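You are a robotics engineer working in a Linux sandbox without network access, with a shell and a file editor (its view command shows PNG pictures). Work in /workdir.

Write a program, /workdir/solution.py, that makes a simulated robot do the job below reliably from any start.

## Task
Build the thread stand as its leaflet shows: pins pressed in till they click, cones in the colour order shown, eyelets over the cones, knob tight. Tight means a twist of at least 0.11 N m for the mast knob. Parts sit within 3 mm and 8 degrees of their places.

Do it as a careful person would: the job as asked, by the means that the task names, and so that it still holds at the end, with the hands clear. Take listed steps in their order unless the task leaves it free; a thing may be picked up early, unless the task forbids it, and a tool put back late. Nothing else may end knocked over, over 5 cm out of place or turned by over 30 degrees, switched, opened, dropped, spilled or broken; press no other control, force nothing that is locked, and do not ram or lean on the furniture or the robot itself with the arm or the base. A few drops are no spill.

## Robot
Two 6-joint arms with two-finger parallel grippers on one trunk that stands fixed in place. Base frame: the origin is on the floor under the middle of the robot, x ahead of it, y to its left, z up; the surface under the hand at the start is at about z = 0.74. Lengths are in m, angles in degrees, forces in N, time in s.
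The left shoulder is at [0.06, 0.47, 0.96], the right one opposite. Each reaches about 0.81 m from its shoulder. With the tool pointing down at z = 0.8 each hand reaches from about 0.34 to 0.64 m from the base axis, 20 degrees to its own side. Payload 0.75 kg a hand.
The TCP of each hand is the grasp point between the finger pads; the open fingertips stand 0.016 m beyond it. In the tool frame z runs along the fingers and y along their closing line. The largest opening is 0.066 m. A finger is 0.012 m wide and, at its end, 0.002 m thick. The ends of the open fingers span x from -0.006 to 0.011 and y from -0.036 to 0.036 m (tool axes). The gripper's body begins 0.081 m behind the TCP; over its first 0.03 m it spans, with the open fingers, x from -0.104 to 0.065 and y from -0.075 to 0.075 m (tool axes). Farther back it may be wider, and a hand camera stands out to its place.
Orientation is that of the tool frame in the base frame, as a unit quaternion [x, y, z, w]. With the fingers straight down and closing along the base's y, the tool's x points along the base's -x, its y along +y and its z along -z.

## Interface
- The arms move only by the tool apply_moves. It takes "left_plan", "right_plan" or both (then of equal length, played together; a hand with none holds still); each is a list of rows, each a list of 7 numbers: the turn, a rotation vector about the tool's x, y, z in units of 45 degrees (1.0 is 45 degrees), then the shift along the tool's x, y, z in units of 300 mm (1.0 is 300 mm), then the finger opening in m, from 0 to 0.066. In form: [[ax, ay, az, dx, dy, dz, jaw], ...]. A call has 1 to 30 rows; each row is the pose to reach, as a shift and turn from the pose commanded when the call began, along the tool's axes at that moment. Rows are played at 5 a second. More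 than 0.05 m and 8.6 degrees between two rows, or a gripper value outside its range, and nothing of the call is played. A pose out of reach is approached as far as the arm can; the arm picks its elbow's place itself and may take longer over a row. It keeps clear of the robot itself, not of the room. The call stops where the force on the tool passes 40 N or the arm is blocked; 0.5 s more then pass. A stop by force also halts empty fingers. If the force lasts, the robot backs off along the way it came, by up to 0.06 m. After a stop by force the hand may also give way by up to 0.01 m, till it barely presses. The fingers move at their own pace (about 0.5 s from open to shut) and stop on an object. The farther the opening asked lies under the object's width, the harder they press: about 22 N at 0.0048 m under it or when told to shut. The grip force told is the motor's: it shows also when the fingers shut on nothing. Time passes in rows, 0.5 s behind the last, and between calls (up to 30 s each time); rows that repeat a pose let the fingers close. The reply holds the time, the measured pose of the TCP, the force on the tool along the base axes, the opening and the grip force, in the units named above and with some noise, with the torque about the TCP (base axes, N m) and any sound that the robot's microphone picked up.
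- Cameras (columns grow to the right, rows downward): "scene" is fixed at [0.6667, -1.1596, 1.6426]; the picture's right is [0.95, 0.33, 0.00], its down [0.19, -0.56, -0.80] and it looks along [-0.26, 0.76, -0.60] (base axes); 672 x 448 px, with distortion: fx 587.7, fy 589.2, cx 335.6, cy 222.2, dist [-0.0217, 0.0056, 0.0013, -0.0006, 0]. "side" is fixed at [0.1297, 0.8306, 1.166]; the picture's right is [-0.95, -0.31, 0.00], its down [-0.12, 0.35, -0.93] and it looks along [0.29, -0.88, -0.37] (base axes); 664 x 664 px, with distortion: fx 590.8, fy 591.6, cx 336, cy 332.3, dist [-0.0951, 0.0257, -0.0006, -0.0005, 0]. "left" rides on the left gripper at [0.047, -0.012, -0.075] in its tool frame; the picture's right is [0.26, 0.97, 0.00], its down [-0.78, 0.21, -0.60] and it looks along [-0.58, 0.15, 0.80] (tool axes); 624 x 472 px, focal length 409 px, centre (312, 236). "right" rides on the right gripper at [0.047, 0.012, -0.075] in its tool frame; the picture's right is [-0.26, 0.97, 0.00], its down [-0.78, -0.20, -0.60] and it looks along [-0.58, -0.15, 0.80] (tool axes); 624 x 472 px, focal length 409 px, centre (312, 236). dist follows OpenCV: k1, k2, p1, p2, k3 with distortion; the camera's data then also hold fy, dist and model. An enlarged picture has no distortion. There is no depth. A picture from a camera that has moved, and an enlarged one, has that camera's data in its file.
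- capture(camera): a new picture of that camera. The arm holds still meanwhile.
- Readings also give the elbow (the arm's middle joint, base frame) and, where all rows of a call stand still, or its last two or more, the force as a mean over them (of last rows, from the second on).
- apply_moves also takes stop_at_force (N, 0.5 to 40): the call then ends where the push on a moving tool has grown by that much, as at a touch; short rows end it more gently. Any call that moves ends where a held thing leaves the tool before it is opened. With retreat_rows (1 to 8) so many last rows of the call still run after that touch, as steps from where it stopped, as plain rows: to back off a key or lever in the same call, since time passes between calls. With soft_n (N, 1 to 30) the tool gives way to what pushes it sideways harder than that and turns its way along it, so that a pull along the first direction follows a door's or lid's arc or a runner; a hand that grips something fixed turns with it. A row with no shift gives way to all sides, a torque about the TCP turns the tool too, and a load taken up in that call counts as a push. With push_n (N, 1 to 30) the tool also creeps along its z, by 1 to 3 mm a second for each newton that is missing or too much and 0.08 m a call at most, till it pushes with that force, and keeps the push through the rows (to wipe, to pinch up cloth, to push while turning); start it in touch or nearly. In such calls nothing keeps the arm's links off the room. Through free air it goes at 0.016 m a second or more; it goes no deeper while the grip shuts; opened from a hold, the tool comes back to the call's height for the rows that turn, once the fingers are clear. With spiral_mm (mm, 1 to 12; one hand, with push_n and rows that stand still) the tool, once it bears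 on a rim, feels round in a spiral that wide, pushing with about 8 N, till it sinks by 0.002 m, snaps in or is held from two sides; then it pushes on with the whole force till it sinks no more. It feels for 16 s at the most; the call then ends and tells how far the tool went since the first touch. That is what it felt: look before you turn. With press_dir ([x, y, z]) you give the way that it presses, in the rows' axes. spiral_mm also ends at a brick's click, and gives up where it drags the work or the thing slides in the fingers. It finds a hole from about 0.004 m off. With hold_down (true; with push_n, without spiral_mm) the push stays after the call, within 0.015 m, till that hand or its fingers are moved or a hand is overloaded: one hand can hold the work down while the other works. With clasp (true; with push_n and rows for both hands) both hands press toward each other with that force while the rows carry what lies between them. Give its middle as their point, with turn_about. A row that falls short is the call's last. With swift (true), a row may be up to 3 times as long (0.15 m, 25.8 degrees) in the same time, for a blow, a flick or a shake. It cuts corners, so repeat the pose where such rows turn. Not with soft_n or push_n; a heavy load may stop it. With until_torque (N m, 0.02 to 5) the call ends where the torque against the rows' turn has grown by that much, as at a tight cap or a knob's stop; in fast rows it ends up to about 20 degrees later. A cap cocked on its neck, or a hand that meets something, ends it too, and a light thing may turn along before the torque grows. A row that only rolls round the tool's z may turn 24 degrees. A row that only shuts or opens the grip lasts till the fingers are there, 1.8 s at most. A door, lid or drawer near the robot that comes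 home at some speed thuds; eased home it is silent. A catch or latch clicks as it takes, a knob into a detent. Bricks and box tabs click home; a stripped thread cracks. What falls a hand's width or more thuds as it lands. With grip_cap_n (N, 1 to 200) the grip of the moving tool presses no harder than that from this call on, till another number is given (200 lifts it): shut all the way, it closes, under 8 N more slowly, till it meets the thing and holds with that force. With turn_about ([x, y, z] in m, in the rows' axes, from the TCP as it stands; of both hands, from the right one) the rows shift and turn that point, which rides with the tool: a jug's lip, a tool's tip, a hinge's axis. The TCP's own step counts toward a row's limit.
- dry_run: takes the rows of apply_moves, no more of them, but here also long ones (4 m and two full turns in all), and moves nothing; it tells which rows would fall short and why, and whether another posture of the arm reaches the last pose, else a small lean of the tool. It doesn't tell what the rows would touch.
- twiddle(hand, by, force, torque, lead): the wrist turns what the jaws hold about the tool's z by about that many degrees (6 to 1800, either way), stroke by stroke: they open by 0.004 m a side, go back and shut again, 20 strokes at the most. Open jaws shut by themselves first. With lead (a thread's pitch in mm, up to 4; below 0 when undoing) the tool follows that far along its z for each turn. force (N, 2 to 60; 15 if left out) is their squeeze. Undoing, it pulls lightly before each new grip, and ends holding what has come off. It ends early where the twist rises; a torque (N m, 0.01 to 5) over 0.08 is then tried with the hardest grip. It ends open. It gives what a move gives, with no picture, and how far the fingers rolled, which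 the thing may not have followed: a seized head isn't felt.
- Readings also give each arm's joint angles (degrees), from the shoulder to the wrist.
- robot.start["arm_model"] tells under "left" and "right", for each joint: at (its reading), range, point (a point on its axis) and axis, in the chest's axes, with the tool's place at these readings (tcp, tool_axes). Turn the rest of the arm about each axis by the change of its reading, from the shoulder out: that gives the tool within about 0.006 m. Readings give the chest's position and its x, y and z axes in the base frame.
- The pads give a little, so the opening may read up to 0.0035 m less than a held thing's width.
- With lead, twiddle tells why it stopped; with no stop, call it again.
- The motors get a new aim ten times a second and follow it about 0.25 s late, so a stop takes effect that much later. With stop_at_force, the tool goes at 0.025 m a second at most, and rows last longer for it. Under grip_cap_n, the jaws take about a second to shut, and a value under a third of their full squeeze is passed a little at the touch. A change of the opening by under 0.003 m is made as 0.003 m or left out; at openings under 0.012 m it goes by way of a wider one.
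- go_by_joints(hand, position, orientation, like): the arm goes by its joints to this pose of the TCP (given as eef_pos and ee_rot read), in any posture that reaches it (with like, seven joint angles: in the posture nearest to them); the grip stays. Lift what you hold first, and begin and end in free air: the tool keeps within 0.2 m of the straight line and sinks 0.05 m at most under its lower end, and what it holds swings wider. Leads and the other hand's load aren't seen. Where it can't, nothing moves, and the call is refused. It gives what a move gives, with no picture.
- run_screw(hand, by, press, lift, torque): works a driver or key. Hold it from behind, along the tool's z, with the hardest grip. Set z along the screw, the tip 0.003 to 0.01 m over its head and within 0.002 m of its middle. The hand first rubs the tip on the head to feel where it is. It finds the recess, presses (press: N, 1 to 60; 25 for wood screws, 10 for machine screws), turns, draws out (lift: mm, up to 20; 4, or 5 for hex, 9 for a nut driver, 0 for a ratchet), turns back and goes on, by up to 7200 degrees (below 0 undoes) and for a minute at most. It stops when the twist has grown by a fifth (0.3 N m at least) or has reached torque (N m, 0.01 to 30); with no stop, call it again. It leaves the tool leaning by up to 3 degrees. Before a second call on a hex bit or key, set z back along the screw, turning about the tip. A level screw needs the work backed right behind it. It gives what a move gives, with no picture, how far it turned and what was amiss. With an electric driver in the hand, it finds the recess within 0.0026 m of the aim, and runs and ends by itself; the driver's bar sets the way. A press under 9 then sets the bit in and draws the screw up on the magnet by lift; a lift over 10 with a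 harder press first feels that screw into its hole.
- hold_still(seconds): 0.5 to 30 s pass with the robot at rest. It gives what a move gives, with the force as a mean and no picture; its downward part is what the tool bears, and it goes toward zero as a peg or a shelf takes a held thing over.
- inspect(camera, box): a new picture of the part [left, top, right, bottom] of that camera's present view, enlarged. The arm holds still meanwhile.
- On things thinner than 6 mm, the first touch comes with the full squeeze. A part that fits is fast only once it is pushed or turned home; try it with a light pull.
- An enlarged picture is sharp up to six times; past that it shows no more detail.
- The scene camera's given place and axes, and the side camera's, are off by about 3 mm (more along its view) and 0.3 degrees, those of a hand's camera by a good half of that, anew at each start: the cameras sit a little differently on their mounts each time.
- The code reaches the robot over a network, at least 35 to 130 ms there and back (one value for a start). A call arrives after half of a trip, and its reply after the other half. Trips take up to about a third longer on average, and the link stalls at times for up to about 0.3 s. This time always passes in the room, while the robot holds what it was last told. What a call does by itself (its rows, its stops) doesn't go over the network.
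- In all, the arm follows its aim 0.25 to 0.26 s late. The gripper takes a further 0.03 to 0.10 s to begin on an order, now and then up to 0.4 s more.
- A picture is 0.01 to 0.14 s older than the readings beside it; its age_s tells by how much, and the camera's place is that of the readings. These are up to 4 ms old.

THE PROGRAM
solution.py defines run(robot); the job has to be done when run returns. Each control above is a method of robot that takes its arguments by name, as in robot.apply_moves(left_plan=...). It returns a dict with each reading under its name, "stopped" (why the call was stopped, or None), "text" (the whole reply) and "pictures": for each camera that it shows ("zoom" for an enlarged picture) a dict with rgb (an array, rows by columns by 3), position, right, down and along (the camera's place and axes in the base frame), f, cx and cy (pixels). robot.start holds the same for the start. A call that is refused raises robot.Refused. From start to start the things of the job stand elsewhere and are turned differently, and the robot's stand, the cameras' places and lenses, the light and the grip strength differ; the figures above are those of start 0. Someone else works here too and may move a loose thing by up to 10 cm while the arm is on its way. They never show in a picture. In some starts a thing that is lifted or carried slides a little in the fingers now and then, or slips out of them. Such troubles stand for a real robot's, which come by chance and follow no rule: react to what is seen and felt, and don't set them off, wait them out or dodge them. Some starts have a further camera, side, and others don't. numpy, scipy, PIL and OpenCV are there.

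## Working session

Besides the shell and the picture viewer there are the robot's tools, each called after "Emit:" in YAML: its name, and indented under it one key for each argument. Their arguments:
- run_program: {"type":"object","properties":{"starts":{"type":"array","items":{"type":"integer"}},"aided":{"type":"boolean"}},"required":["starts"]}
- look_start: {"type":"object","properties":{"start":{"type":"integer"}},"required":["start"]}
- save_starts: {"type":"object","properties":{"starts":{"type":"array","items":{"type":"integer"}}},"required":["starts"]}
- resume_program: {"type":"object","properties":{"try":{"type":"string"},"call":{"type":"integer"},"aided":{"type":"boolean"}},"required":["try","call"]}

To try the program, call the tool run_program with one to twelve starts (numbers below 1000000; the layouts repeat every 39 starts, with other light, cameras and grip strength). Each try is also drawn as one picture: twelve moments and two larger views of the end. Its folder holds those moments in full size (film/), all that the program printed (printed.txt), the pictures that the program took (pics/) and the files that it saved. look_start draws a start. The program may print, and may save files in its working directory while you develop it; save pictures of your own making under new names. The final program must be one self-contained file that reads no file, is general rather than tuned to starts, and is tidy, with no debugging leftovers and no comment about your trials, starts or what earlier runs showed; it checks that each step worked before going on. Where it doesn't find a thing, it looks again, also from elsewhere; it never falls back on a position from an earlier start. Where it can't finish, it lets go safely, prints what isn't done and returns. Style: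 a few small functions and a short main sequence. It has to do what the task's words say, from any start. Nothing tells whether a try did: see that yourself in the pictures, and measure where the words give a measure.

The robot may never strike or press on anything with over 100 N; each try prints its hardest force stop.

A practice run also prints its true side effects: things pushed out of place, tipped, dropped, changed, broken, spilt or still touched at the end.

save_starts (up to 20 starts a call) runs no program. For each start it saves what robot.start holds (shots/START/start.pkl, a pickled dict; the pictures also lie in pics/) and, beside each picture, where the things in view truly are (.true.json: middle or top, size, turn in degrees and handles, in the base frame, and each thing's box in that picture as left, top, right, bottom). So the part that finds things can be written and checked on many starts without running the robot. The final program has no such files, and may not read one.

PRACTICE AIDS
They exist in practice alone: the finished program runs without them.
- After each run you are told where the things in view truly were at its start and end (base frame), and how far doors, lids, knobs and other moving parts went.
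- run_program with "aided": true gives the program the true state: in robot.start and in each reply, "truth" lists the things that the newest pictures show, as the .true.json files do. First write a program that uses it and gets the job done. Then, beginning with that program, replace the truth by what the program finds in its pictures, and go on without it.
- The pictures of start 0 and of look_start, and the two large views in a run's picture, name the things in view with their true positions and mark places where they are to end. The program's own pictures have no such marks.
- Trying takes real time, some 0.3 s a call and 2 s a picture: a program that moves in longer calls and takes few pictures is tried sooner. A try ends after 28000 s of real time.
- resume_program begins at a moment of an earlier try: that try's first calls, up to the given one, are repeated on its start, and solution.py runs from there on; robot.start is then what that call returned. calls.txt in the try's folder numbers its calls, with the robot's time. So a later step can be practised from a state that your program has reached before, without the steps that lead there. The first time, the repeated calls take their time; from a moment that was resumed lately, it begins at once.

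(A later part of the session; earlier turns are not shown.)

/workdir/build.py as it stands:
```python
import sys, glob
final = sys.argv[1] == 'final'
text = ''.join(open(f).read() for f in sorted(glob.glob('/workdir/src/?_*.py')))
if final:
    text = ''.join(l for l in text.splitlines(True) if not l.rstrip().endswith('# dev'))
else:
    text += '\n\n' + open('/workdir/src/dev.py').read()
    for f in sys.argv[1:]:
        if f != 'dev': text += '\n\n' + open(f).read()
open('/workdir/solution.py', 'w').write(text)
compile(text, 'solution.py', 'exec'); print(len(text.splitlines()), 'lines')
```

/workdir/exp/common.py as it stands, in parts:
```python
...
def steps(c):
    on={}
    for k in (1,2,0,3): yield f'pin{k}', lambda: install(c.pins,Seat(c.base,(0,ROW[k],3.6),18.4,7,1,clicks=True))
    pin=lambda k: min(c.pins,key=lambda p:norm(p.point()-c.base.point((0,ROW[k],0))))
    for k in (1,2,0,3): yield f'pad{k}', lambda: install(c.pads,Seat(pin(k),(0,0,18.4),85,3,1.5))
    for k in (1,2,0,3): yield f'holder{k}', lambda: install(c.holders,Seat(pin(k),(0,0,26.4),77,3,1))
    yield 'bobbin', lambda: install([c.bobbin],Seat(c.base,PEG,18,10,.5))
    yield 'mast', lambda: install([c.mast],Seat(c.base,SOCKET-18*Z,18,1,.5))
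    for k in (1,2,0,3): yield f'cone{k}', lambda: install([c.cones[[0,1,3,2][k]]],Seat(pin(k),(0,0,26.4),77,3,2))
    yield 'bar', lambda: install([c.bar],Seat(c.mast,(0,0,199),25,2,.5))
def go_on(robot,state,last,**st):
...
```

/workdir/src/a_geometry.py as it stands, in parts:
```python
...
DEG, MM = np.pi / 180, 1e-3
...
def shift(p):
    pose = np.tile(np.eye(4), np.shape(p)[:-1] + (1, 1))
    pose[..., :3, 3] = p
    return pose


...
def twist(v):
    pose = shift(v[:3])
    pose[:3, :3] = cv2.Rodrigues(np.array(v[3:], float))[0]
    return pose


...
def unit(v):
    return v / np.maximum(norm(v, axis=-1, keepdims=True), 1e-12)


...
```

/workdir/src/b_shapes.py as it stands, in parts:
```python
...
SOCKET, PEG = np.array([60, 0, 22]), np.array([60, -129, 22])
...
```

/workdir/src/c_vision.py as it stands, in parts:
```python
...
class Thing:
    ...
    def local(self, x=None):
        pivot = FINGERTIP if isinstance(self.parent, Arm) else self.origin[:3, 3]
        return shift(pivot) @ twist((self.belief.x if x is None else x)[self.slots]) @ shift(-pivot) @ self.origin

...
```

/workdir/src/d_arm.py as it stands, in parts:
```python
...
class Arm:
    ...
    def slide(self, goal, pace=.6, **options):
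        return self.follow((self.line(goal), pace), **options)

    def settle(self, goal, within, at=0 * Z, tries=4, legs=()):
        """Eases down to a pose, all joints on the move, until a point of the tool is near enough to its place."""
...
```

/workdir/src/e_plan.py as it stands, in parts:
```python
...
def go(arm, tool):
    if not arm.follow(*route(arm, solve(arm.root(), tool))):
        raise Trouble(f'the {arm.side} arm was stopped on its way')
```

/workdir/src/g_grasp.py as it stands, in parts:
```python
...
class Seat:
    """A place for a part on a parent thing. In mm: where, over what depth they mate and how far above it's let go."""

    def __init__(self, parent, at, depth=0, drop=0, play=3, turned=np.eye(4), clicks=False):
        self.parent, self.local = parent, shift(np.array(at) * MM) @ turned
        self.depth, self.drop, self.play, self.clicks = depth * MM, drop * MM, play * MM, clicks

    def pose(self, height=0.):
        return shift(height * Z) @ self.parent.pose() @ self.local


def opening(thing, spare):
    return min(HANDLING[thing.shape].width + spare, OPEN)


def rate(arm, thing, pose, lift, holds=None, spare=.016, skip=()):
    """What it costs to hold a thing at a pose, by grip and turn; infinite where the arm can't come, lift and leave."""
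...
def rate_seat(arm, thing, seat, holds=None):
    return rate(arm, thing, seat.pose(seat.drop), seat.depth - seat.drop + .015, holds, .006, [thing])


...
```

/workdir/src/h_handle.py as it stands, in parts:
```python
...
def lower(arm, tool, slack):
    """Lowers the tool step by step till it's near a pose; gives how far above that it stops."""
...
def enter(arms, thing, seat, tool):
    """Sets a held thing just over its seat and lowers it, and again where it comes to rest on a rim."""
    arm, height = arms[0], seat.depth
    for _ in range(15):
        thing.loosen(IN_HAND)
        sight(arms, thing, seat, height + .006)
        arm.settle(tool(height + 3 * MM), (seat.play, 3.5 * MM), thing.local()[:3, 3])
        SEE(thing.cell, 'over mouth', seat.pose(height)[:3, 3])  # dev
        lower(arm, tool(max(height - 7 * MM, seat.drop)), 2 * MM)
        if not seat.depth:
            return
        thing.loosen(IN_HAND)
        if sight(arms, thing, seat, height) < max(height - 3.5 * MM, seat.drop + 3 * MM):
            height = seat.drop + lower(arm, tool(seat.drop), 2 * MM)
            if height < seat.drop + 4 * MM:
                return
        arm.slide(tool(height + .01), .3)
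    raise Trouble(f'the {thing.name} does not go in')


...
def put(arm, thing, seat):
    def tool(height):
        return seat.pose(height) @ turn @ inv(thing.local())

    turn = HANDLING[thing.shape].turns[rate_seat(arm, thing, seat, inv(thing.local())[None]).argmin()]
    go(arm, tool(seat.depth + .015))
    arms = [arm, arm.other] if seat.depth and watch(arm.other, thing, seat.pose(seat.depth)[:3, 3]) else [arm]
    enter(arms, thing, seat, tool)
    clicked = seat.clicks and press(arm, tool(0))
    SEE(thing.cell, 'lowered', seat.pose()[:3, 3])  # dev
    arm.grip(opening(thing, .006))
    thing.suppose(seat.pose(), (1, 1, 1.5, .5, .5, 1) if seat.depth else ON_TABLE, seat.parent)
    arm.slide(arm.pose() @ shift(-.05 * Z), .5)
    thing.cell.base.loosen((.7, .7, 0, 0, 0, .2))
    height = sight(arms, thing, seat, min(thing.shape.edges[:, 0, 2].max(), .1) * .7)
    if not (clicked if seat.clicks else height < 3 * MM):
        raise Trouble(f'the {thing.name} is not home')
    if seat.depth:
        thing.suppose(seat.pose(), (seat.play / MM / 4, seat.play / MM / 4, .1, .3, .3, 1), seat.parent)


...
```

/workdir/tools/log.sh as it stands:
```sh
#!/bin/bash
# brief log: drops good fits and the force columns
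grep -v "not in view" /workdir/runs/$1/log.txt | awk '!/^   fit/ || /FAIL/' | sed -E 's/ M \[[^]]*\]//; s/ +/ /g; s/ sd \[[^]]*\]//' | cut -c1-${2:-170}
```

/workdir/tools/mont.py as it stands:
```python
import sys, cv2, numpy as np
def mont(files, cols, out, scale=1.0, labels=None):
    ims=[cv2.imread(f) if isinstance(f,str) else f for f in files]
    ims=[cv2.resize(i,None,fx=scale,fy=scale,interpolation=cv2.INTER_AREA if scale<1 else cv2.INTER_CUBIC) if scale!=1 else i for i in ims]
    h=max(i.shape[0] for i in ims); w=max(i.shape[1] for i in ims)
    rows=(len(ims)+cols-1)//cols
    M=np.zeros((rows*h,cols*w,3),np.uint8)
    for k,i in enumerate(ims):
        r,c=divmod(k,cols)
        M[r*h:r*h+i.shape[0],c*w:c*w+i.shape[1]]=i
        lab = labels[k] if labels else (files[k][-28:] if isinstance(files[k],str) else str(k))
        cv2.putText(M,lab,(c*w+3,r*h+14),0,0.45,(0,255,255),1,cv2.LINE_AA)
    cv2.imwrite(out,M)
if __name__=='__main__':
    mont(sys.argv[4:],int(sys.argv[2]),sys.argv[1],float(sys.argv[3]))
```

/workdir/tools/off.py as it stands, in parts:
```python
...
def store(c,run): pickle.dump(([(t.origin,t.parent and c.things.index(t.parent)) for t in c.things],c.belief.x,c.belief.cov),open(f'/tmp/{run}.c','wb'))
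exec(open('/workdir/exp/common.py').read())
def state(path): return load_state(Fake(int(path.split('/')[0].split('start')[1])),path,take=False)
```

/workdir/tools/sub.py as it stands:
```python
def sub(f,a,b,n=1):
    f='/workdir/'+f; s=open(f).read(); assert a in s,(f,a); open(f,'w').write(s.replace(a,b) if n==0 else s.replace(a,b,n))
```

```bash
cd /workdir && tools/log.sh 029_start4 200; python tools/mont.py view/b.png 6 0.45 runs/029_start4/see/*;  grep -E "fit [0-9]+ r mast" runs/029_start4/log.txt | awk 'NR%3==2{printf "runs/029_start4/fits/%03d.jpg ", $2}' | xargs python tools/mont.py view/a.png 3 0.8
```

```text
1005.7 l leaned p [537.8 83.8 892.5] F [ 6.8 -2.3 -4. ] gap 0.0111 33.3 
 fit 14 r cone holder share 0.24 n 15 w 0.5 d [0. 0.1 0. ] [-0. -0. -0.] FAIL
 where mast [ 2.7 0.3 26.8] lean [-6.7 -6.6] yaw -90.9 own [ 0.3 -0.7 1.2 0. 0.5 0.1]
1009.5 l settle p [538.8 85.7 889.3] err [ 0.5 -0.5 -0.1] [-0.1 0.1 -0.1] F [ 1. -1.3 1.8] gap 0.0111 32.8 
1009.5 l settled p [538.8 85.7 889.3] F [ 1. -1.3 1.8] gap 0.0111 32.8 
 fit 34 r cone holder share 0.25 n 15 w 0.6 d [0. 0.1 0. ] [-0. 0. -0.] FAIL
 where mast [ 3.4 3.1 22.6] lean [-6.8 -7. ] yaw -89.6 own [ 1.1 -0.9 1.4 0. 0.7 0. ]
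1012.7 l landed p [537.9 86.8 884.6] F [ 1.3 -0.4 2.2] gap 0.0111 33.0 
 fit 54 r cone holder share 0.36 n 15 w 0.7 d [0. 0.1 0. ] [ 0. -0. -0.] FAIL
 where mast [ 2.9 4.4 18.8] lean [-6.9 -7.1] yaw -89.3 own [ 0.4 -0.6 1.1 -0. 0.5 0.1]
1016.1 l slid p [534. 82. 884.] F [10.3 -3.3 -3.9] gap 0.0111 33.0 
 fit 74 r cone holder share 0.40 n 14 w 0.6 d [0. 0.1 0. ] [ 0. -0. -0.] FAIL
 where mast [ 0.4 0.1 17.9] lean [-7.7 -7.2] yaw -88.7 own [ 0.6 -0.9 0.9 -0.2 0.4 0.5]
1021.8 l straight p [549.2 97.6 879.4] F [-7.3 2.9 0.8] gap 0.0111 33.2 
 where mast [ 0.3 0. 13.3] lean [-0.5 -0.2] yaw -89.2 own [ 0.4 -0.9 1.3 -0.4 0.7 0.4]
1025.2 l down p [549.3 97.5 868.7] F [-6.6 3.4 0.7] gap 0.0111 32.9 
 fit 97 l base share 0.38 n 24 w 0.2 d [-0. -0. -0.] [-0. 0. 0.] FAIL
 fit 112 r cone holder share 0.40 n 14 w 0.5 d [0. 0. 0.] [ 0. -0. -0.] FAIL
 where mast [ 0.4 -0. 2.3] lean [-0.5 -0.1] yaw -89.6 own [ 0.5 -0.7 0.9 -0.3 0.7 0.5]
STATE down call 769
```

View /workdir/view/a.png

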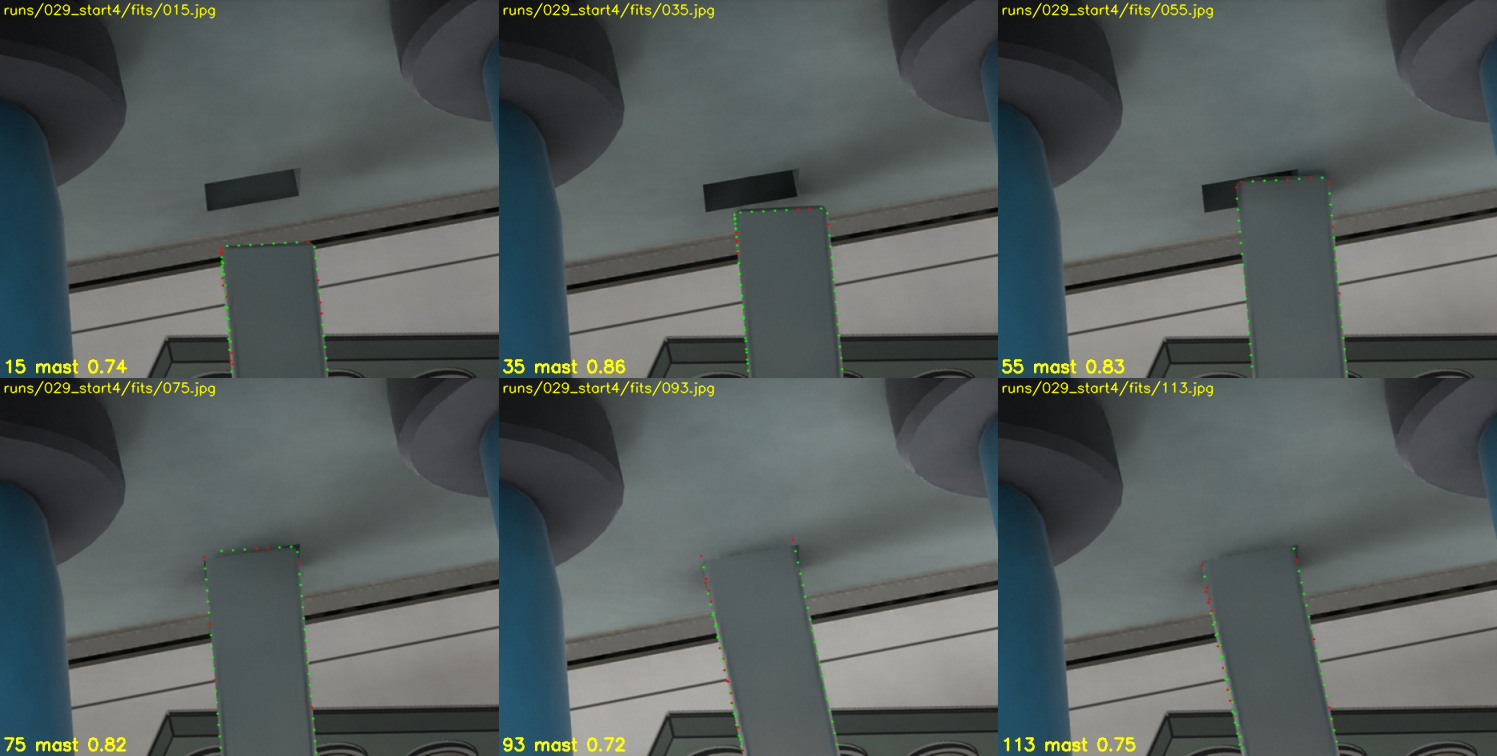

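```bash
cd /workdir && python - <<'E'
exec(open('tools/sub.py').read())
f='src/g_grasp.py'
sub(f,"turned=np.eye(4), clicks=False):","turned=np.eye(4), clicks=False, lean=0):")
sub(f,"self.clicks = depth * MM, drop * MM, play * MM, clicks\n","self.clicks = depth * MM, drop * MM, play * MM, clicks\n        self.lean = lean * DEG\n")
sub(f,"""        return shift(height * Z) @ self.parent.pose() @ self.local
""","""        return shift(height * Z) @ self.parent.pose() @ self.local

    def leaning(self, arm, lean, ahead):
        \"\"\"Tips a part toward the robot and moves it the other way, in the direction in which an arm yields most.\"\"\"
        way = unit(X + Y * np.sign(arm.shoulder))
        return twist(np.r_[ahead * way, lean * np.cross(way, Z)])
""")
sub(f,"""    return rate(arm, thing, seat.pose(seat.drop), seat.depth - seat.drop + .015, holds, .006, [thing])
""","""    costs = rate(arm, thing, seat.pose(seat.drop), seat.depth - seat.drop + .015, holds, .006, [thing])
    if seat.lean:
        costs += rate(arm, thing, seat.pose(seat.depth) @ seat.leaning(arm, seat.lean, 0), .015, holds, 0, [thing]) / 3
    return costs
""")
f='src/h_handle.py'
sub(f,"""        arm.settle(tool(height + 3 * MM), (seat.play, 3.5 * MM), thing.local()[:3, 3])
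""","""        lean = seat.lean * (height == seat.depth)
        arm.settle(tool(height + 3 * MM, lean, .029 * lean), (seat.play, 3.5 * MM), thing.local()[:3, 3])
        if lean:
            lower(arm, tool(height - 3 * MM, lean, 5 * MM), 4.5 * MM)
            arm.slide(tool(height - 3 * MM, lean, -6 * MM), .08, free=False)
            arm.slide(tool(height - 6 * MM, 0, -4 * MM), .1, free=False)
""")
sub(f,"""    def tool(height):
        return seat.pose(height) @ turn @ inv(thing.local())
""","""    def tool(height, lean=0, ahead=0):
        return seat.pose(height) @ seat.leaning(arm, lean, ahead) @ turn @ inv(thing.local())
""")
sub(f,"go(arm, tool(seat.depth + .015))","go(arm, tool(seat.depth + .015, seat.lean))")
sub('exp/common.py',"Seat(c.base,SOCKET-18*Z,18,1,.5)","Seat(c.base,SOCKET-18*Z,18,1,1.5,lean=10)")
E
cat > exp/e10.py <<'E'
def run(robot): go_on(robot,'027_start4/bobbin','bar',cams=['side'])
E
python build.py exp/common.py exp/e10.py
```

```text
1340 lines
```

Emit:
resume_program:
  try: "runs/027_start4"
  call: 675

```text
start 4: the program ran to its end; ended at 1329 s after 287 calls; force stops 0; side effects: none; picture: runs/030_start4/film.png
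truly, at the start (base frame, m): felt pad middle [0.394, -0.128, 0.744], turned -2.0 degrees; cone holder middle [0.357, -0.364, 0.759], turned 176.0 degrees; overlock cone middle [0.57, 0.494, 0.795], turned 160.0 degrees; felt pad middle [0.486, -0.156, 0.744], turned -103.0 degrees; cone holder middle [0.499, -0.321, 0.759], turned -17.0 degrees; overlock cone middle [0.479, 0.507, 0.795], turned 115.0 degrees; felt pad middle [0.341, 0.017, 0.744], turned 157.0 degrees; cone holder middle [0.448, -0.397, 0.759], turned -106.0 degrees; overlock cone middle [0.584, 0.396, 0.795], turned -32.0 degrees; felt pad middle [0.343, -0.264, 0.744], turned -21.0 degrees; cone holder middle [0.318, -0.132, 0.759], turned 64.0 degrees; overlock cone middle [0.488, 0.326, 0.795], turned 96.0 degrees; mast middle [0.584, -0.34, 0.856], turned -90.0 degrees; guide bar middle [0.357, 0.411, 0.746], turned -81.0 degrees; wound bobbin middle [0.371, 0.159, 0.745], turned 111.0 degrees; spool pin middle [0.585, -0.14, 0.795], turned -90.0 degrees
truly, at the end (base frame, m): felt pad middle [0.492, 0.042, 0.766], turned -121.0 degrees; overlock cone middle [0.493, 0.215, 0.825], turned 117.0 degrees; felt pad middle [0.492, 0.214, 0.766], turned -55.0 degrees; overlock cone middle [0.492, 0.127, 0.825], turned 141.0 degrees; felt pad middle [0.492, 0.128, 0.766], turned 169.0 degrees; overlock cone middle [0.492, 0.042, 0.825], turned -18.0 degrees; felt pad middle [0.492, -0.044, 0.766], turned 77.0 degrees; overlock cone middle [0.491, -0.043, 0.825], turned 153.0 degrees; mast middle [0.55, 0.085, 0.856], turned 90.0 degrees; guide bar middle [0.519, 0.085, 0.95], turned -91.0 degrees; wound bobbin middle [0.552, -0.044, 0.767], turned 101.0 degrees; mast knob middle [0.373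, 0.111, 0.747], turned 105.0 degrees
```

```bash
cd /workdir && tools/log.sh 030_start4 150 | grep -v "FAIL" | cut -c1-150
```

```text
PLAN mast at [ 584. -338. 745.] right cost 5.7 tilt 70 off 0 relay [-180. -310. 6.]
940.4 r settle p [ 584.4 -352. 875.2] err [ 1.2 -2.4 -1.7] [-0.2 0.2 -0.1] F [-7.4 0.7 1.8] gap 0.027 0.0 
942.0 r settle p [ 583.9 -349.6 877.3] err [ 0.8 -0. 0.4] [ 0.1 -0.1 -0. ] F [-8. 0.9 1.5] gap 0.027 0.2 
943.4 r lower -0.1 p [ 583. -349.3 864.2] err [-0.2 0.3 -0.1] [0.3 0.1 0. ] F [-1.3 -0.5 1.4] gap 0.027 0.1 
944.7 r gripped p [ 583.2 -349.3 864. ] F [-0.02 -0.34 2.18] gap 0.0112 33.0 
 where mast [-7.6 -2.6 2.7] lean [0. 0.8] yaw -3.5 own [-2.8 -1.3 6.7 3.6 0.2 0.8]
953.7 r settle p [ 307.9 -107.3 765.1] err [-2.7 -2.2 -3. ] [-0.6 0.1 -0. ] F [-0.1 0. 0.5] gap 0.0112 32.9 
955.6 r settle p [ 312.8 -104.2 768.8] err [2.1 1. 0.7] [ 0.5 -0.3 -0.2] F [1.3 1.3 1.7] gap 0.0112 33.2 
956.9 r lower -0.3 p [ 310.2 -106.7 764.8] err [-0.4 -1.6 -0.3] [-0.4 0.2 0.1] F [-0.8 -1.1 0.1] gap 0.0112 33.2 
 where mast [ 0.1 2.2 -0.5] lean [-0. -0.3] yaw -0.0 own [-2.2 -0.5 -0.1 0. 0. -0.3]
PLAN mast at [ 309. -225. 745.] left cost 1.8 tilt 62 off 0 goal [60. 0. 4.]
971.8 l settle p [ 308.1 -107. 767.2] err [-0.8 -3. -0.6] [-0. 0.3 0.1] F [-3.9 6.3 3.3] gap 0.0291 0.1 
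973.4 l settle p [ 308.7 -104.7 767. ] err [-0.2 -0.7 -0.8] [-0. 0.1 -0. ] F [-4.9 7.8 2.6] gap 0.0291 0.0 
974.6 l lower 0.2 p [ 308.4 -102.9 755.5] err [-0.6 1. 0.2] [ 0.1 -0.1 -0.1] F [-3.9 6.2 5. ] gap 0.0291 0.1 
975.9 l gripped p [ 310.9 -102.7 755.4] F [-1.78 3.43 4.1 ] gap 0.0111 32.7 
 watch right merit 1.80 az -168 el 13 dist 0.31
 where mast [ 0.3 -9.1 24.3] lean [-7.9 -1.6] yaw -86.5 own [ 6.8 -0.8 3.1 -3.7 -5.6 -1. ]
997.9 l settle p [536.6 85.3 892.6] err [-0.9 2.4 -1.6] [ 0.1 -0.2 0.2] F [ 0.5 -0.1 1.4] gap 0.0111 33.0 
999.8 l settle p [537.2 83.4 894.7] err [-0.2 0.5 0.6] [-0.1 -0.1 -0.3] F [ 0.8 -0.5 2.2] gap 0.0111 32.7 
1000.8 l lower 0.8 p [537.2 82.7 889. ] err [-0.3 -0.1 0.8] [-0.1 0.1 0.4] F [ 1.5 -0.9 1.2] gap 0.0111 33.1 
 where mast [-2.6 8.5 17.5] lean [ 0.5 -5.7] yaw -89.7 own [ 2.2 0.1 2. -3.5 -0. -2. ]
 where mast [-1.5 2.1 26.6] lean [ 0.2 -0.6] yaw -90.9 own [ 0.8 -0.5 1.2 -2.6 0.2 -1.4]
1013.9 l settle p [536.9 84.7 887.7] err [-1.4 -1.3 0.3] [-0.2 -0. -0. ] F [ 0.4 -0.8 1.4] gap 0.0111 33.2 
1015.7 l settle p [538.4 84.8 887.9] err [ 0.1 -1.2 0.5] [-0.1 0.3 0.1] F [ 2. -1.1 1.4] gap 0.0111 33.0 
1017.5 l settle p [539.5 87.2 887.7] err [1.2 1.2 0.3] [-0.1 -0.1 -0.1] F [0.6 0. 1.6] gap 0.0111 32.9 
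1019.3 l settle p [538. 86.6 886.5] err [-0.3 0.7 -0.9] [0. 0. 0.2] F [ 1.1 -1.4 1.1] gap 0.0111 33.5 
1020.3 l lower 3.4 p [539.4 85.3 884.8] err [ 1.2 -0.6 3.4] [-0.1 -0.1 0.2] F [-8.7 4.5 3. ] gap 0.0111 32.9 
 where mast [-0.3 6. 12.6] lean [-0.4 -2.4] yaw -89.5 own [ 2.7 -0.4 -2.5 -3.2 2.4 -1.6]
1029.1 l lower 4.1 p [551.4 96.3 871.5] err [1.8 1.9 4.1] [ 0.1 0.2 -0.1] F [-10.7 4.8 4.5] gap 0.0112 32.4 
1030.2 l lower -0.3 p [550.4 96.2 867.1] err [ 0.8 1.8 -0.3] [-0. 0. 0.2] F [ 3.8 -1.4 0.9] gap 0.0112 32.5 
 where mast [0.6 0.4 0.8] lean [ 0.1 -0. ] yaw 0.8 own [0.6 0.4 0.8 0. 0.1 0.8]
STATE mast call 758
PLAN red cone at [473. 508. 740.] left cost 0.5 tilt 12 off 0 goal [ 0. 0. 26.]
1051.4 l settle p [472.5 506.9 843.8] err [-1.4 0.1 -0.6] [-0.1 -0.1 -0.1] F [1.5 0.8 2.6] gap 0.0606 0.0 
1052.6 l lower 0.4 p [473.7 507.1 832.3] err [-0.1 0.4 0.4] [ 0.2 0.1 -0. ] F [0.1 0.6 2. ] gap 0.0606 0.1 
1054.5 l gripped p [473.6 506.6 831.9] F [0.36 0.4 2.56] gap 0.0465 12.6 
 watch right merit 2.48 az -148 el -1 dist 0.20
 where red cone [-3.3 0.9 93.1] lean [-0.4 -0.3] yaw -72.2 own [-0.5 -0.4 -0.5 -0.7 0. -0.5]
1070.3 l settle p [491.3 126.9 941.6] err [ 1.9 -0.8 1.2] [-0. -0.4 0.1] F [ 1.1 -1.4 1.8] gap 0.0465 12.8 
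1072.1 l settle p [490.6 127.4 939.8] err [ 1.2 -0.2 -0.6] [-0.1 0. 0.1] F [ 1.8 -1.1 1.5] gap 0.0465 13.4 
1073.6 l lower -1.3 p [489.2 127.6 929.2] err [-0.1 -0. -1.3] [-0. 0.3 0. ] F [ 2.4 -1.5 1.4] gap 0.0465 13.2 
 where red cone [-1.6 0.6 68. ] lean [ 0.4 -0. ] yaw -72.1 own [ 0.5 -1. -0.2 -0.6 0.2 -0.4]
1076.9 l lower 52.2 p [490.1 127.2 916.2] err [-0.2 0.1 52.2] [-0.1 0.2 -0.1] F [ 0.2 -0.8 1.3] gap 0.0465 12.7 
1078.2 l lower 39.9 p [489.6 127.9 903.9] err [-0.6 0.8 39.9] [-0. 0.1 0.2] F [ 1.5 -0.8 1.2] gap 0.0465 13.0 
1079.6 l lower 27.0 p [490.3 127.9 891. ] err [ 0. 0.8 27. ] [0.1 0.1 0.2] F [ 0.4 -0.1 2. ] gap 0.0465 12.3 
1081.0 l lower 13.8 p [490. 128.1 877.8] err [-0.3 1. 13.8] [0.1 0.1 0.2] F [ 1.5 -0.1 1.2] gap 0.0465 12.5 
1082.4 l lower 2.3 p [490. 128.3 866.2] err [-0.2 1.2 2.3] [0.1 0.1 0.3] F [0. 0.1 1.8] gap 0.0465 12.2 
1083.2 l lower 0.3 p [489.7 126.7 864.2] err [-0.5 -0.4 0.3] [-0.2 0.3 0.1] F [-1.4 0.7 0.3] gap 0.0465 13.0 
 where red cone [-0.6 -0.1 1.4] lean [0.1 0.4] yaw 0.3 own [-0.6 -0.1 1.4 -0.4 0.1 0.3]
STATE cone1 call 798
PLAN cream cone at [579. 398. 740.] left cost 0.7 tilt 24 off 0 goal [ 0. 0. 26.]
1102.4 l settle p [578.9 399.8 844.3] err [1.5 0.4 0. ] [ 0. -0.3 0.1] F [ 0.4 -1.1 2.7] gap 0.0605 0.0 
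1104.2 l settle p [577.1 399. 845.7] err [-0.3 -0.4 1.3] [ 0. -0.4 0.3] F [ 2.3 -0.3 1.1] gap 0.0605 0.0 
1105.6 l lower 1.6 p [577.2 400.3 833.4] err [-0.2 0.8 1.6] [-0.2 0.2 0.2] F [-6. 0. 1.8] gap 0.0605 0.0 
1106.5 l lower -0.8 p [576.8 400.8 831. ] err [-0.5 1.4 -0.8] [ 0. -0.1 -0. ] F [2.8 0.5 1.5] gap 0.0605 0.0 
1108.3 l gripped p [576.5 400.9 830.6] F [2.24 0.37 1.79] gap 0.0454 12.8 
 watch right merit 2.36 az -155 el -4 dist 0.21
 where cream cone [ 4.2 -2.4 93. ] lean [ 2. -0.7] yaw -36.3 own [-5.1 -0.7 0.6 0.7 1.8 -0.2]
1127.5 l settle p [489.8 46. 940.7] err [ 4.3 -0.2 1. ] [-0.4 -0.3 0.2] F [ 0.6 -1. 1.9] gap 0.0454 12.6 
1129.3 l settle p [484.9 46.3 939.5] err [-0.6 -0. -0.2] [-0.1 -0.1 -0.1] F [ 0.8 -0.8 1.3] gap 0.0454 12.6 
1131.0 l lower -0.8 p [485.8 45.5 929. ] err [ 0.3 -0.8 -0.8] [-0.1 -0.1 -0.1] F [ 0.7 -1. 1.8] gap 0.0454 12.4 
 where cream cone [ 1.8 -0.1 67.7] lean [-2. 0.4] yaw -35.4 own [-2.6 -1. 0.4 -0.5 0. -0.6]
1134.7 l lower 52.4 p [487.5 45. 916.1] err [-0.6 -0.3 52.4] [0.3 0.1 0.3] F [-5.8 6.9 -1. ] gap 0.0454 12.9 
1136.1 l lower 40.2 p [487.4 44.4 903.9] err [-0.7 -1. 40.2] [0.2 0.2 0.1] F [ 0.1 -0.8 1.7] gap 0.0454 12.8 
1137.5 l lower 28.7 p [487.6 44.8 892.4] err [-0.5 -0.5 28.7] [0.1 0.3 0. ] F [ 0.2 -1. 1.9] gap 0.0454 12.6 
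1138.9 l lower 16.0 p [487.4 45.5 879.7] err [-0.7 0.2 16. ] [ 0.2 0.3 -0.1] F [ 0.5 -1. 1.6] gap 0.0454 12.6 
1140.4 l lower 2.8 p [487.7 45.4 866.6] err [-0.4 0. 2.8] [0.2 0.2 0.1] F [1.6 0. 1.9] gap 0.0454 13.1 
1141.4 l lower -2.3 p [487. 45.9 861.4] err [-1.1 0.6 -2.3] [0.4 0.5 0. ] F [-2.4 1.1 1.8] gap 0.0454 12.1 
 where cream cone [-1.8 1.5 2. ] lean [0.1 0.3] yaw -0.4 own [-1.8 1.5 2. -0.3 0.1 -0.4]
STATE cone2 call 840
PLAN pink cone at [564. 496. 740.] left cost 0.5 tilt 12 off 0 goal [ 0. 0. 26.]
1160.9 l settle p [563.8 499.8 845. ] err [-0.4 4.2 1. ] [ 0.3 -0.3 0.9] F [0.9 0.2 1.9] gap 0.0613 0.2 
1162.7 l settle p [565.6 493.7 844.4] err [ 1.4 -2. 0.4] [-0.1 0. -0.5] F [0.3 0.5 2.8] gap 0.0613 0.0 
1164.5 l settle p [561.9 496.1 843.5] err [-2.3 0.4 -0.6] [-0. 0.2 0. ] F [-0.4 -0.1 2.5] gap 0.0613 0.1 
1166.3 l settle p [565.8 496.4 844.4] err [1.6 0.7 0.3] [ 0.1 -0.3 0.1] F [ 0.9 -0.3 1.5] gap 0.0613 0.1 
1167.8 l lower -0.7 p [563.4 495.7 830.9] err [-0.8 0. -0.7] [-0.1 0.4 0. ] F [ 0.6 -0.6 0.8] gap 0.0613 0.0 
1169.6 l gripped p [562.1 495.1 829.3] F [-0.26 0.09 1.83] gap 0.0466 12.8 
 watch right merit 2.14 az -143 el -6 dist 0.26
 where pink cone [-0.6 -4.6 87.1] lean [-0.3 0.2] yaw -35.1 own [-2.8 -1.1 -1.7 -0.5 -1.1 -1.2]
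1184.8 l settle p [487.9 216. 939.7] err [-0.4 -0.8 0.9] [-0.4 0.2 -0. ] F [ 0.5 -0.6 0.9] gap 0.0466 13.1 
1186.3 l lower -0.1 p [489.3 216.2 928.8] err [ 1. -0.6 -0.1] [-0.1 0.2 -0.1] F [ 1.4 -1. 1.8] gap 0.0466 12.6 
 where pink cone [ 1.8 -0.1 69.9] lean [ 0.2 -0. ] yaw -36.4 own [-3.4 -1.3 -1.3 -0.5 -1. -0.9]
1189.7 l lower 55.0 p [489.5 217.3 917.1] err [ 1.7 0.1 55. ] [0.2 0.2 0.1] F [1.8 0. 1.7] gap 0.0466 12.3 
1191.1 l lower 42.4 p [488.9 218. 904.5] err [ 1.2 0.8 42.4] [ 0.2 -0. 0.1] F [ 1. -0.6 1.4] gap 0.0466 12.9 
1192.5 l lower 30.9 p [488.8 218. 893. ] err [ 1.1 0.9 30.9] [ 0.2 -0.1 -0. ] F [ 0.6 -0.9 1.2] gap 0.0466 12.5 
1193.9 l lower 19.5 p [489.2 217.9 881.6] err [ 1.5 0.7 19.5] [ 0.2 -0.1 -0.1] F [ 1.5 -0.5 0.2] gap 0.0466 12.5 
1195.3 l lower 7.0 p [489.2 217.2 869.1] err [1.5 0. 7. ] [ 0.2 0.2 -0.1] F [ 1.5 -1.1 1.2] gap 0.0466 12.6 
1196.6 l lower -1.0 p [488.6 217.2 861.1] err [ 0.8 0. -1. ] [ 0.1 0.1 -0. ] F [ 1.5 -0.3 0.9] gap 0.0466 12.5 
 where pink cone [0.5 0.5 1.6] lean [0.3 0.3] yaw 0.2 own [ 0.5 0.5 1.6 -0.3 0.3 0.2]
STATE cone0 call 882
PLAN purple cone at [483. 327. 740.] left cost 1.0 tilt 41 off 0 goal [ 0. 0. 26.]
1218.4 l settle p [485.1 332.1 844.4] err [0.7 1.5 0.6] [ 0.2 -0.1 0.3] F [ 1.5 -1.1 2.7] gap 0.0606 0.0 
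1220.0 l settle p [485. 330.4 843.3] err [ 0.6 -0.2 -0.5] [-0.2 -0.2 0.1] F [ 0.1 -0.3 1.8] gap 0.0606 0.0 
1221.4 l lower 1.2 p [483.8 330.3 832.5] err [-0.6 -0.4 1.2] [-0.3 0.2 -0.2] F [ 0.2 -0.1 2.1] gap 0.0606 0.1 
1223.4 l gripped p [484.3 330.4 831.1] F [3.78 0.27 3.04] gap 0.0463 15.8 
 watch right merit 2.68 az -129 el 1 dist 0.17
 where purple cone [ 0.4 -0.3 88.7] lean [-0.1 -0.3] yaw -59.5 own [-1.3 -1.2 -0.5 -0.6 -0. -0.2]
1251.7 l settle p [490.9 -40. 938.7] err [ 1.4 0. -1.5] [-0.1 -0.3 -0. ] F [ 0.7 -0.8 1.6] gap 0.0463 16.1 
1253.2 l lower 0.3 p [489. -39.4 930.5] err [-0.4 0.6 0.3] [ 0.1 0.2 -0.2] F [ 2.1 -0.3 0.8] gap 0.0463 15.7 
 where purple cone [-2.2 0.3 68.4] lean [ 0.5 -0.2] yaw -60.1 own [ 0.4 -1.2 -0.1 -0.6 0.3 -0.5]
1256.3 l lower 53.8 p [488.2 -40.1 918.4] err [-1.4 0.4 53.8] [ 0.1 0.3 -0.2] F [ 1.2 -1.5 1.9] gap 0.0463 16.3 
1257.7 l lower 41.8 p [489.2 -40.4 906.4] err [-0.4 0.1 41.8] [ 0.3 0.4 -0.2] F [ 1.7 -1.1 1.1] gap 0.0463 16.0 
1259.1 l lower 30.0 p [489.4 -39.5 894.6] err [-0.2 1. 30. ] [0.3 0.3 0.1] F [ 0.8 -0.5 1.3] gap 0.0463 16.5 
1260.6 l lower 16.8 p [489.3 -39.4 881.5] err [-0.3 1.1 16.8] [0.4 0.5 0.1] F [-0.3 -0.4 1.2] gap 0.0463 16.0 
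1262.0 l lower 5.6 p [489.7 -40.1 870.2] err [0.1 0.4 5.6] [0.2 0.3 0.1] F [ 2.2 -1.4 0.9] gap 0.0463 16.2 
1263.0 l lower 0.5 p [489.3 -40. 865.1] err [-0.3 0.5 0.5] [0.3 0.3 0. ] F [ 0.5 -1.5 1.4] gap 0.0463 15.6 
 where purple cone [0.2 0.3 0.4] lean [-0.4 0.6] yaw 0.8 own [ 0.2 0.3 0.4 -0.6 -0.4 0.8]
STATE cone3 call 922
PLAN guide bar at [380. 416. 740.] left cost 1.1 tilt 41 off 6 goal [ 0. 0. 199.]
1286.3 l settle p [379.6 425. 771.2] err [ 1.5 2.6 -0.4] [ 0.3 -0.1 0.2] F [-3.1 -2.1 3.2] gap 0.0335 0.1 
1287.9 l settle p [378.3 422.9 772.4] err [0.2 0.5 0.7] [-0.2 -0.2 0. ] F [-2.9 -0.6 2.7] gap 0.0335 0.1 
1289.3 l lower 1.9 p [378.6 423.2 761. ] err [0.5 0.8 1.9] [ 0.1 -0.3 -0.1] F [-4.1 -0.3 2.6] gap 0.0335 0.1 
1290.2 l lower -0.1 p [378.2 423.5 759. ] err [ 0.1 1.1 -0.1] [ 0.1 -0.1 -0.1] F [-3.6 -0.4 3.2] gap 0.0335 0.0 
1291.5 l gripped p [379.4 423.5 759.1] F [-2.61 -0.23 3.15] gap 0.0175 32.5 
 watch right merit 1.74 az -153 el 12 dist 0.24
 where guide bar [ 0. -4.3 38.3] lean [ 0.6 -0.1] yaw 0.8 own [-1.3 -0.7 0.6 0. -0.2 -0.6]
1307.4 l settle p [551.6 95.1 987.1] err [ 2.4 0.3 -2.7] [ 0.1 -0.1 0.3] F [12.3 -6.5 1.1] gap 0.0175 32.6 
1309.0 l settle p [548. 95.6 989.8] err [-1.2 0.9 -0. ] [-0. 0.3 -0. ] F [12.6 -6.3 0.8] gap 0.0175 33.3 
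1310.6 l settle p [548.9 94.6 993.9] err [-0.3 -0.1 4.1] [-0.1 -0.2 -0.2] F [ 9.9 -4.9 0.9] gap 0.0175 33.0 
1312.2 l settle p [548.8 94.6 988. ] err [-0.4 -0.2 -1.8] [-0. 0. 0.1] F [11.3 -6.7 0.4] gap 0.0175 32.6 
1313.7 l lower -0.9 p [547.9 95. 978.8] err [-1.3 0.3 -0.9] [ 0.2 0.4 -0.1] F [0. 0.2 0.4] gap 0.0175 33.1 
 where guide bar [-2. 0. 16.5] lean [ 0.5 -0.1] yaw -0.7 own [-1. -0.8 0.8 0.5 -0.2 -0.2]
1316.5 l lower 9.8 p [549.7 93.9 974. ] err [ 0.4 -0.8 9.8] [-0.5 -0.5 -0.4] F [ 8.9 -3.6 0.2] gap 0.0175 32.7 
1317.7 l lower 1.4 p [550. 94.7 965.5] err [0.6 0. 1.4] [-0.1 -0.2 -0.1] F [ 1. -0.3 1.3] gap 0.0175 32.9 
 where guide bar [-0.3 0. 0.8] lean [-0.4 -0. ] yaw -0.0 own [-0.3 0. 0.8 0. -0.4 -0. ]
STATE bar call 962
```

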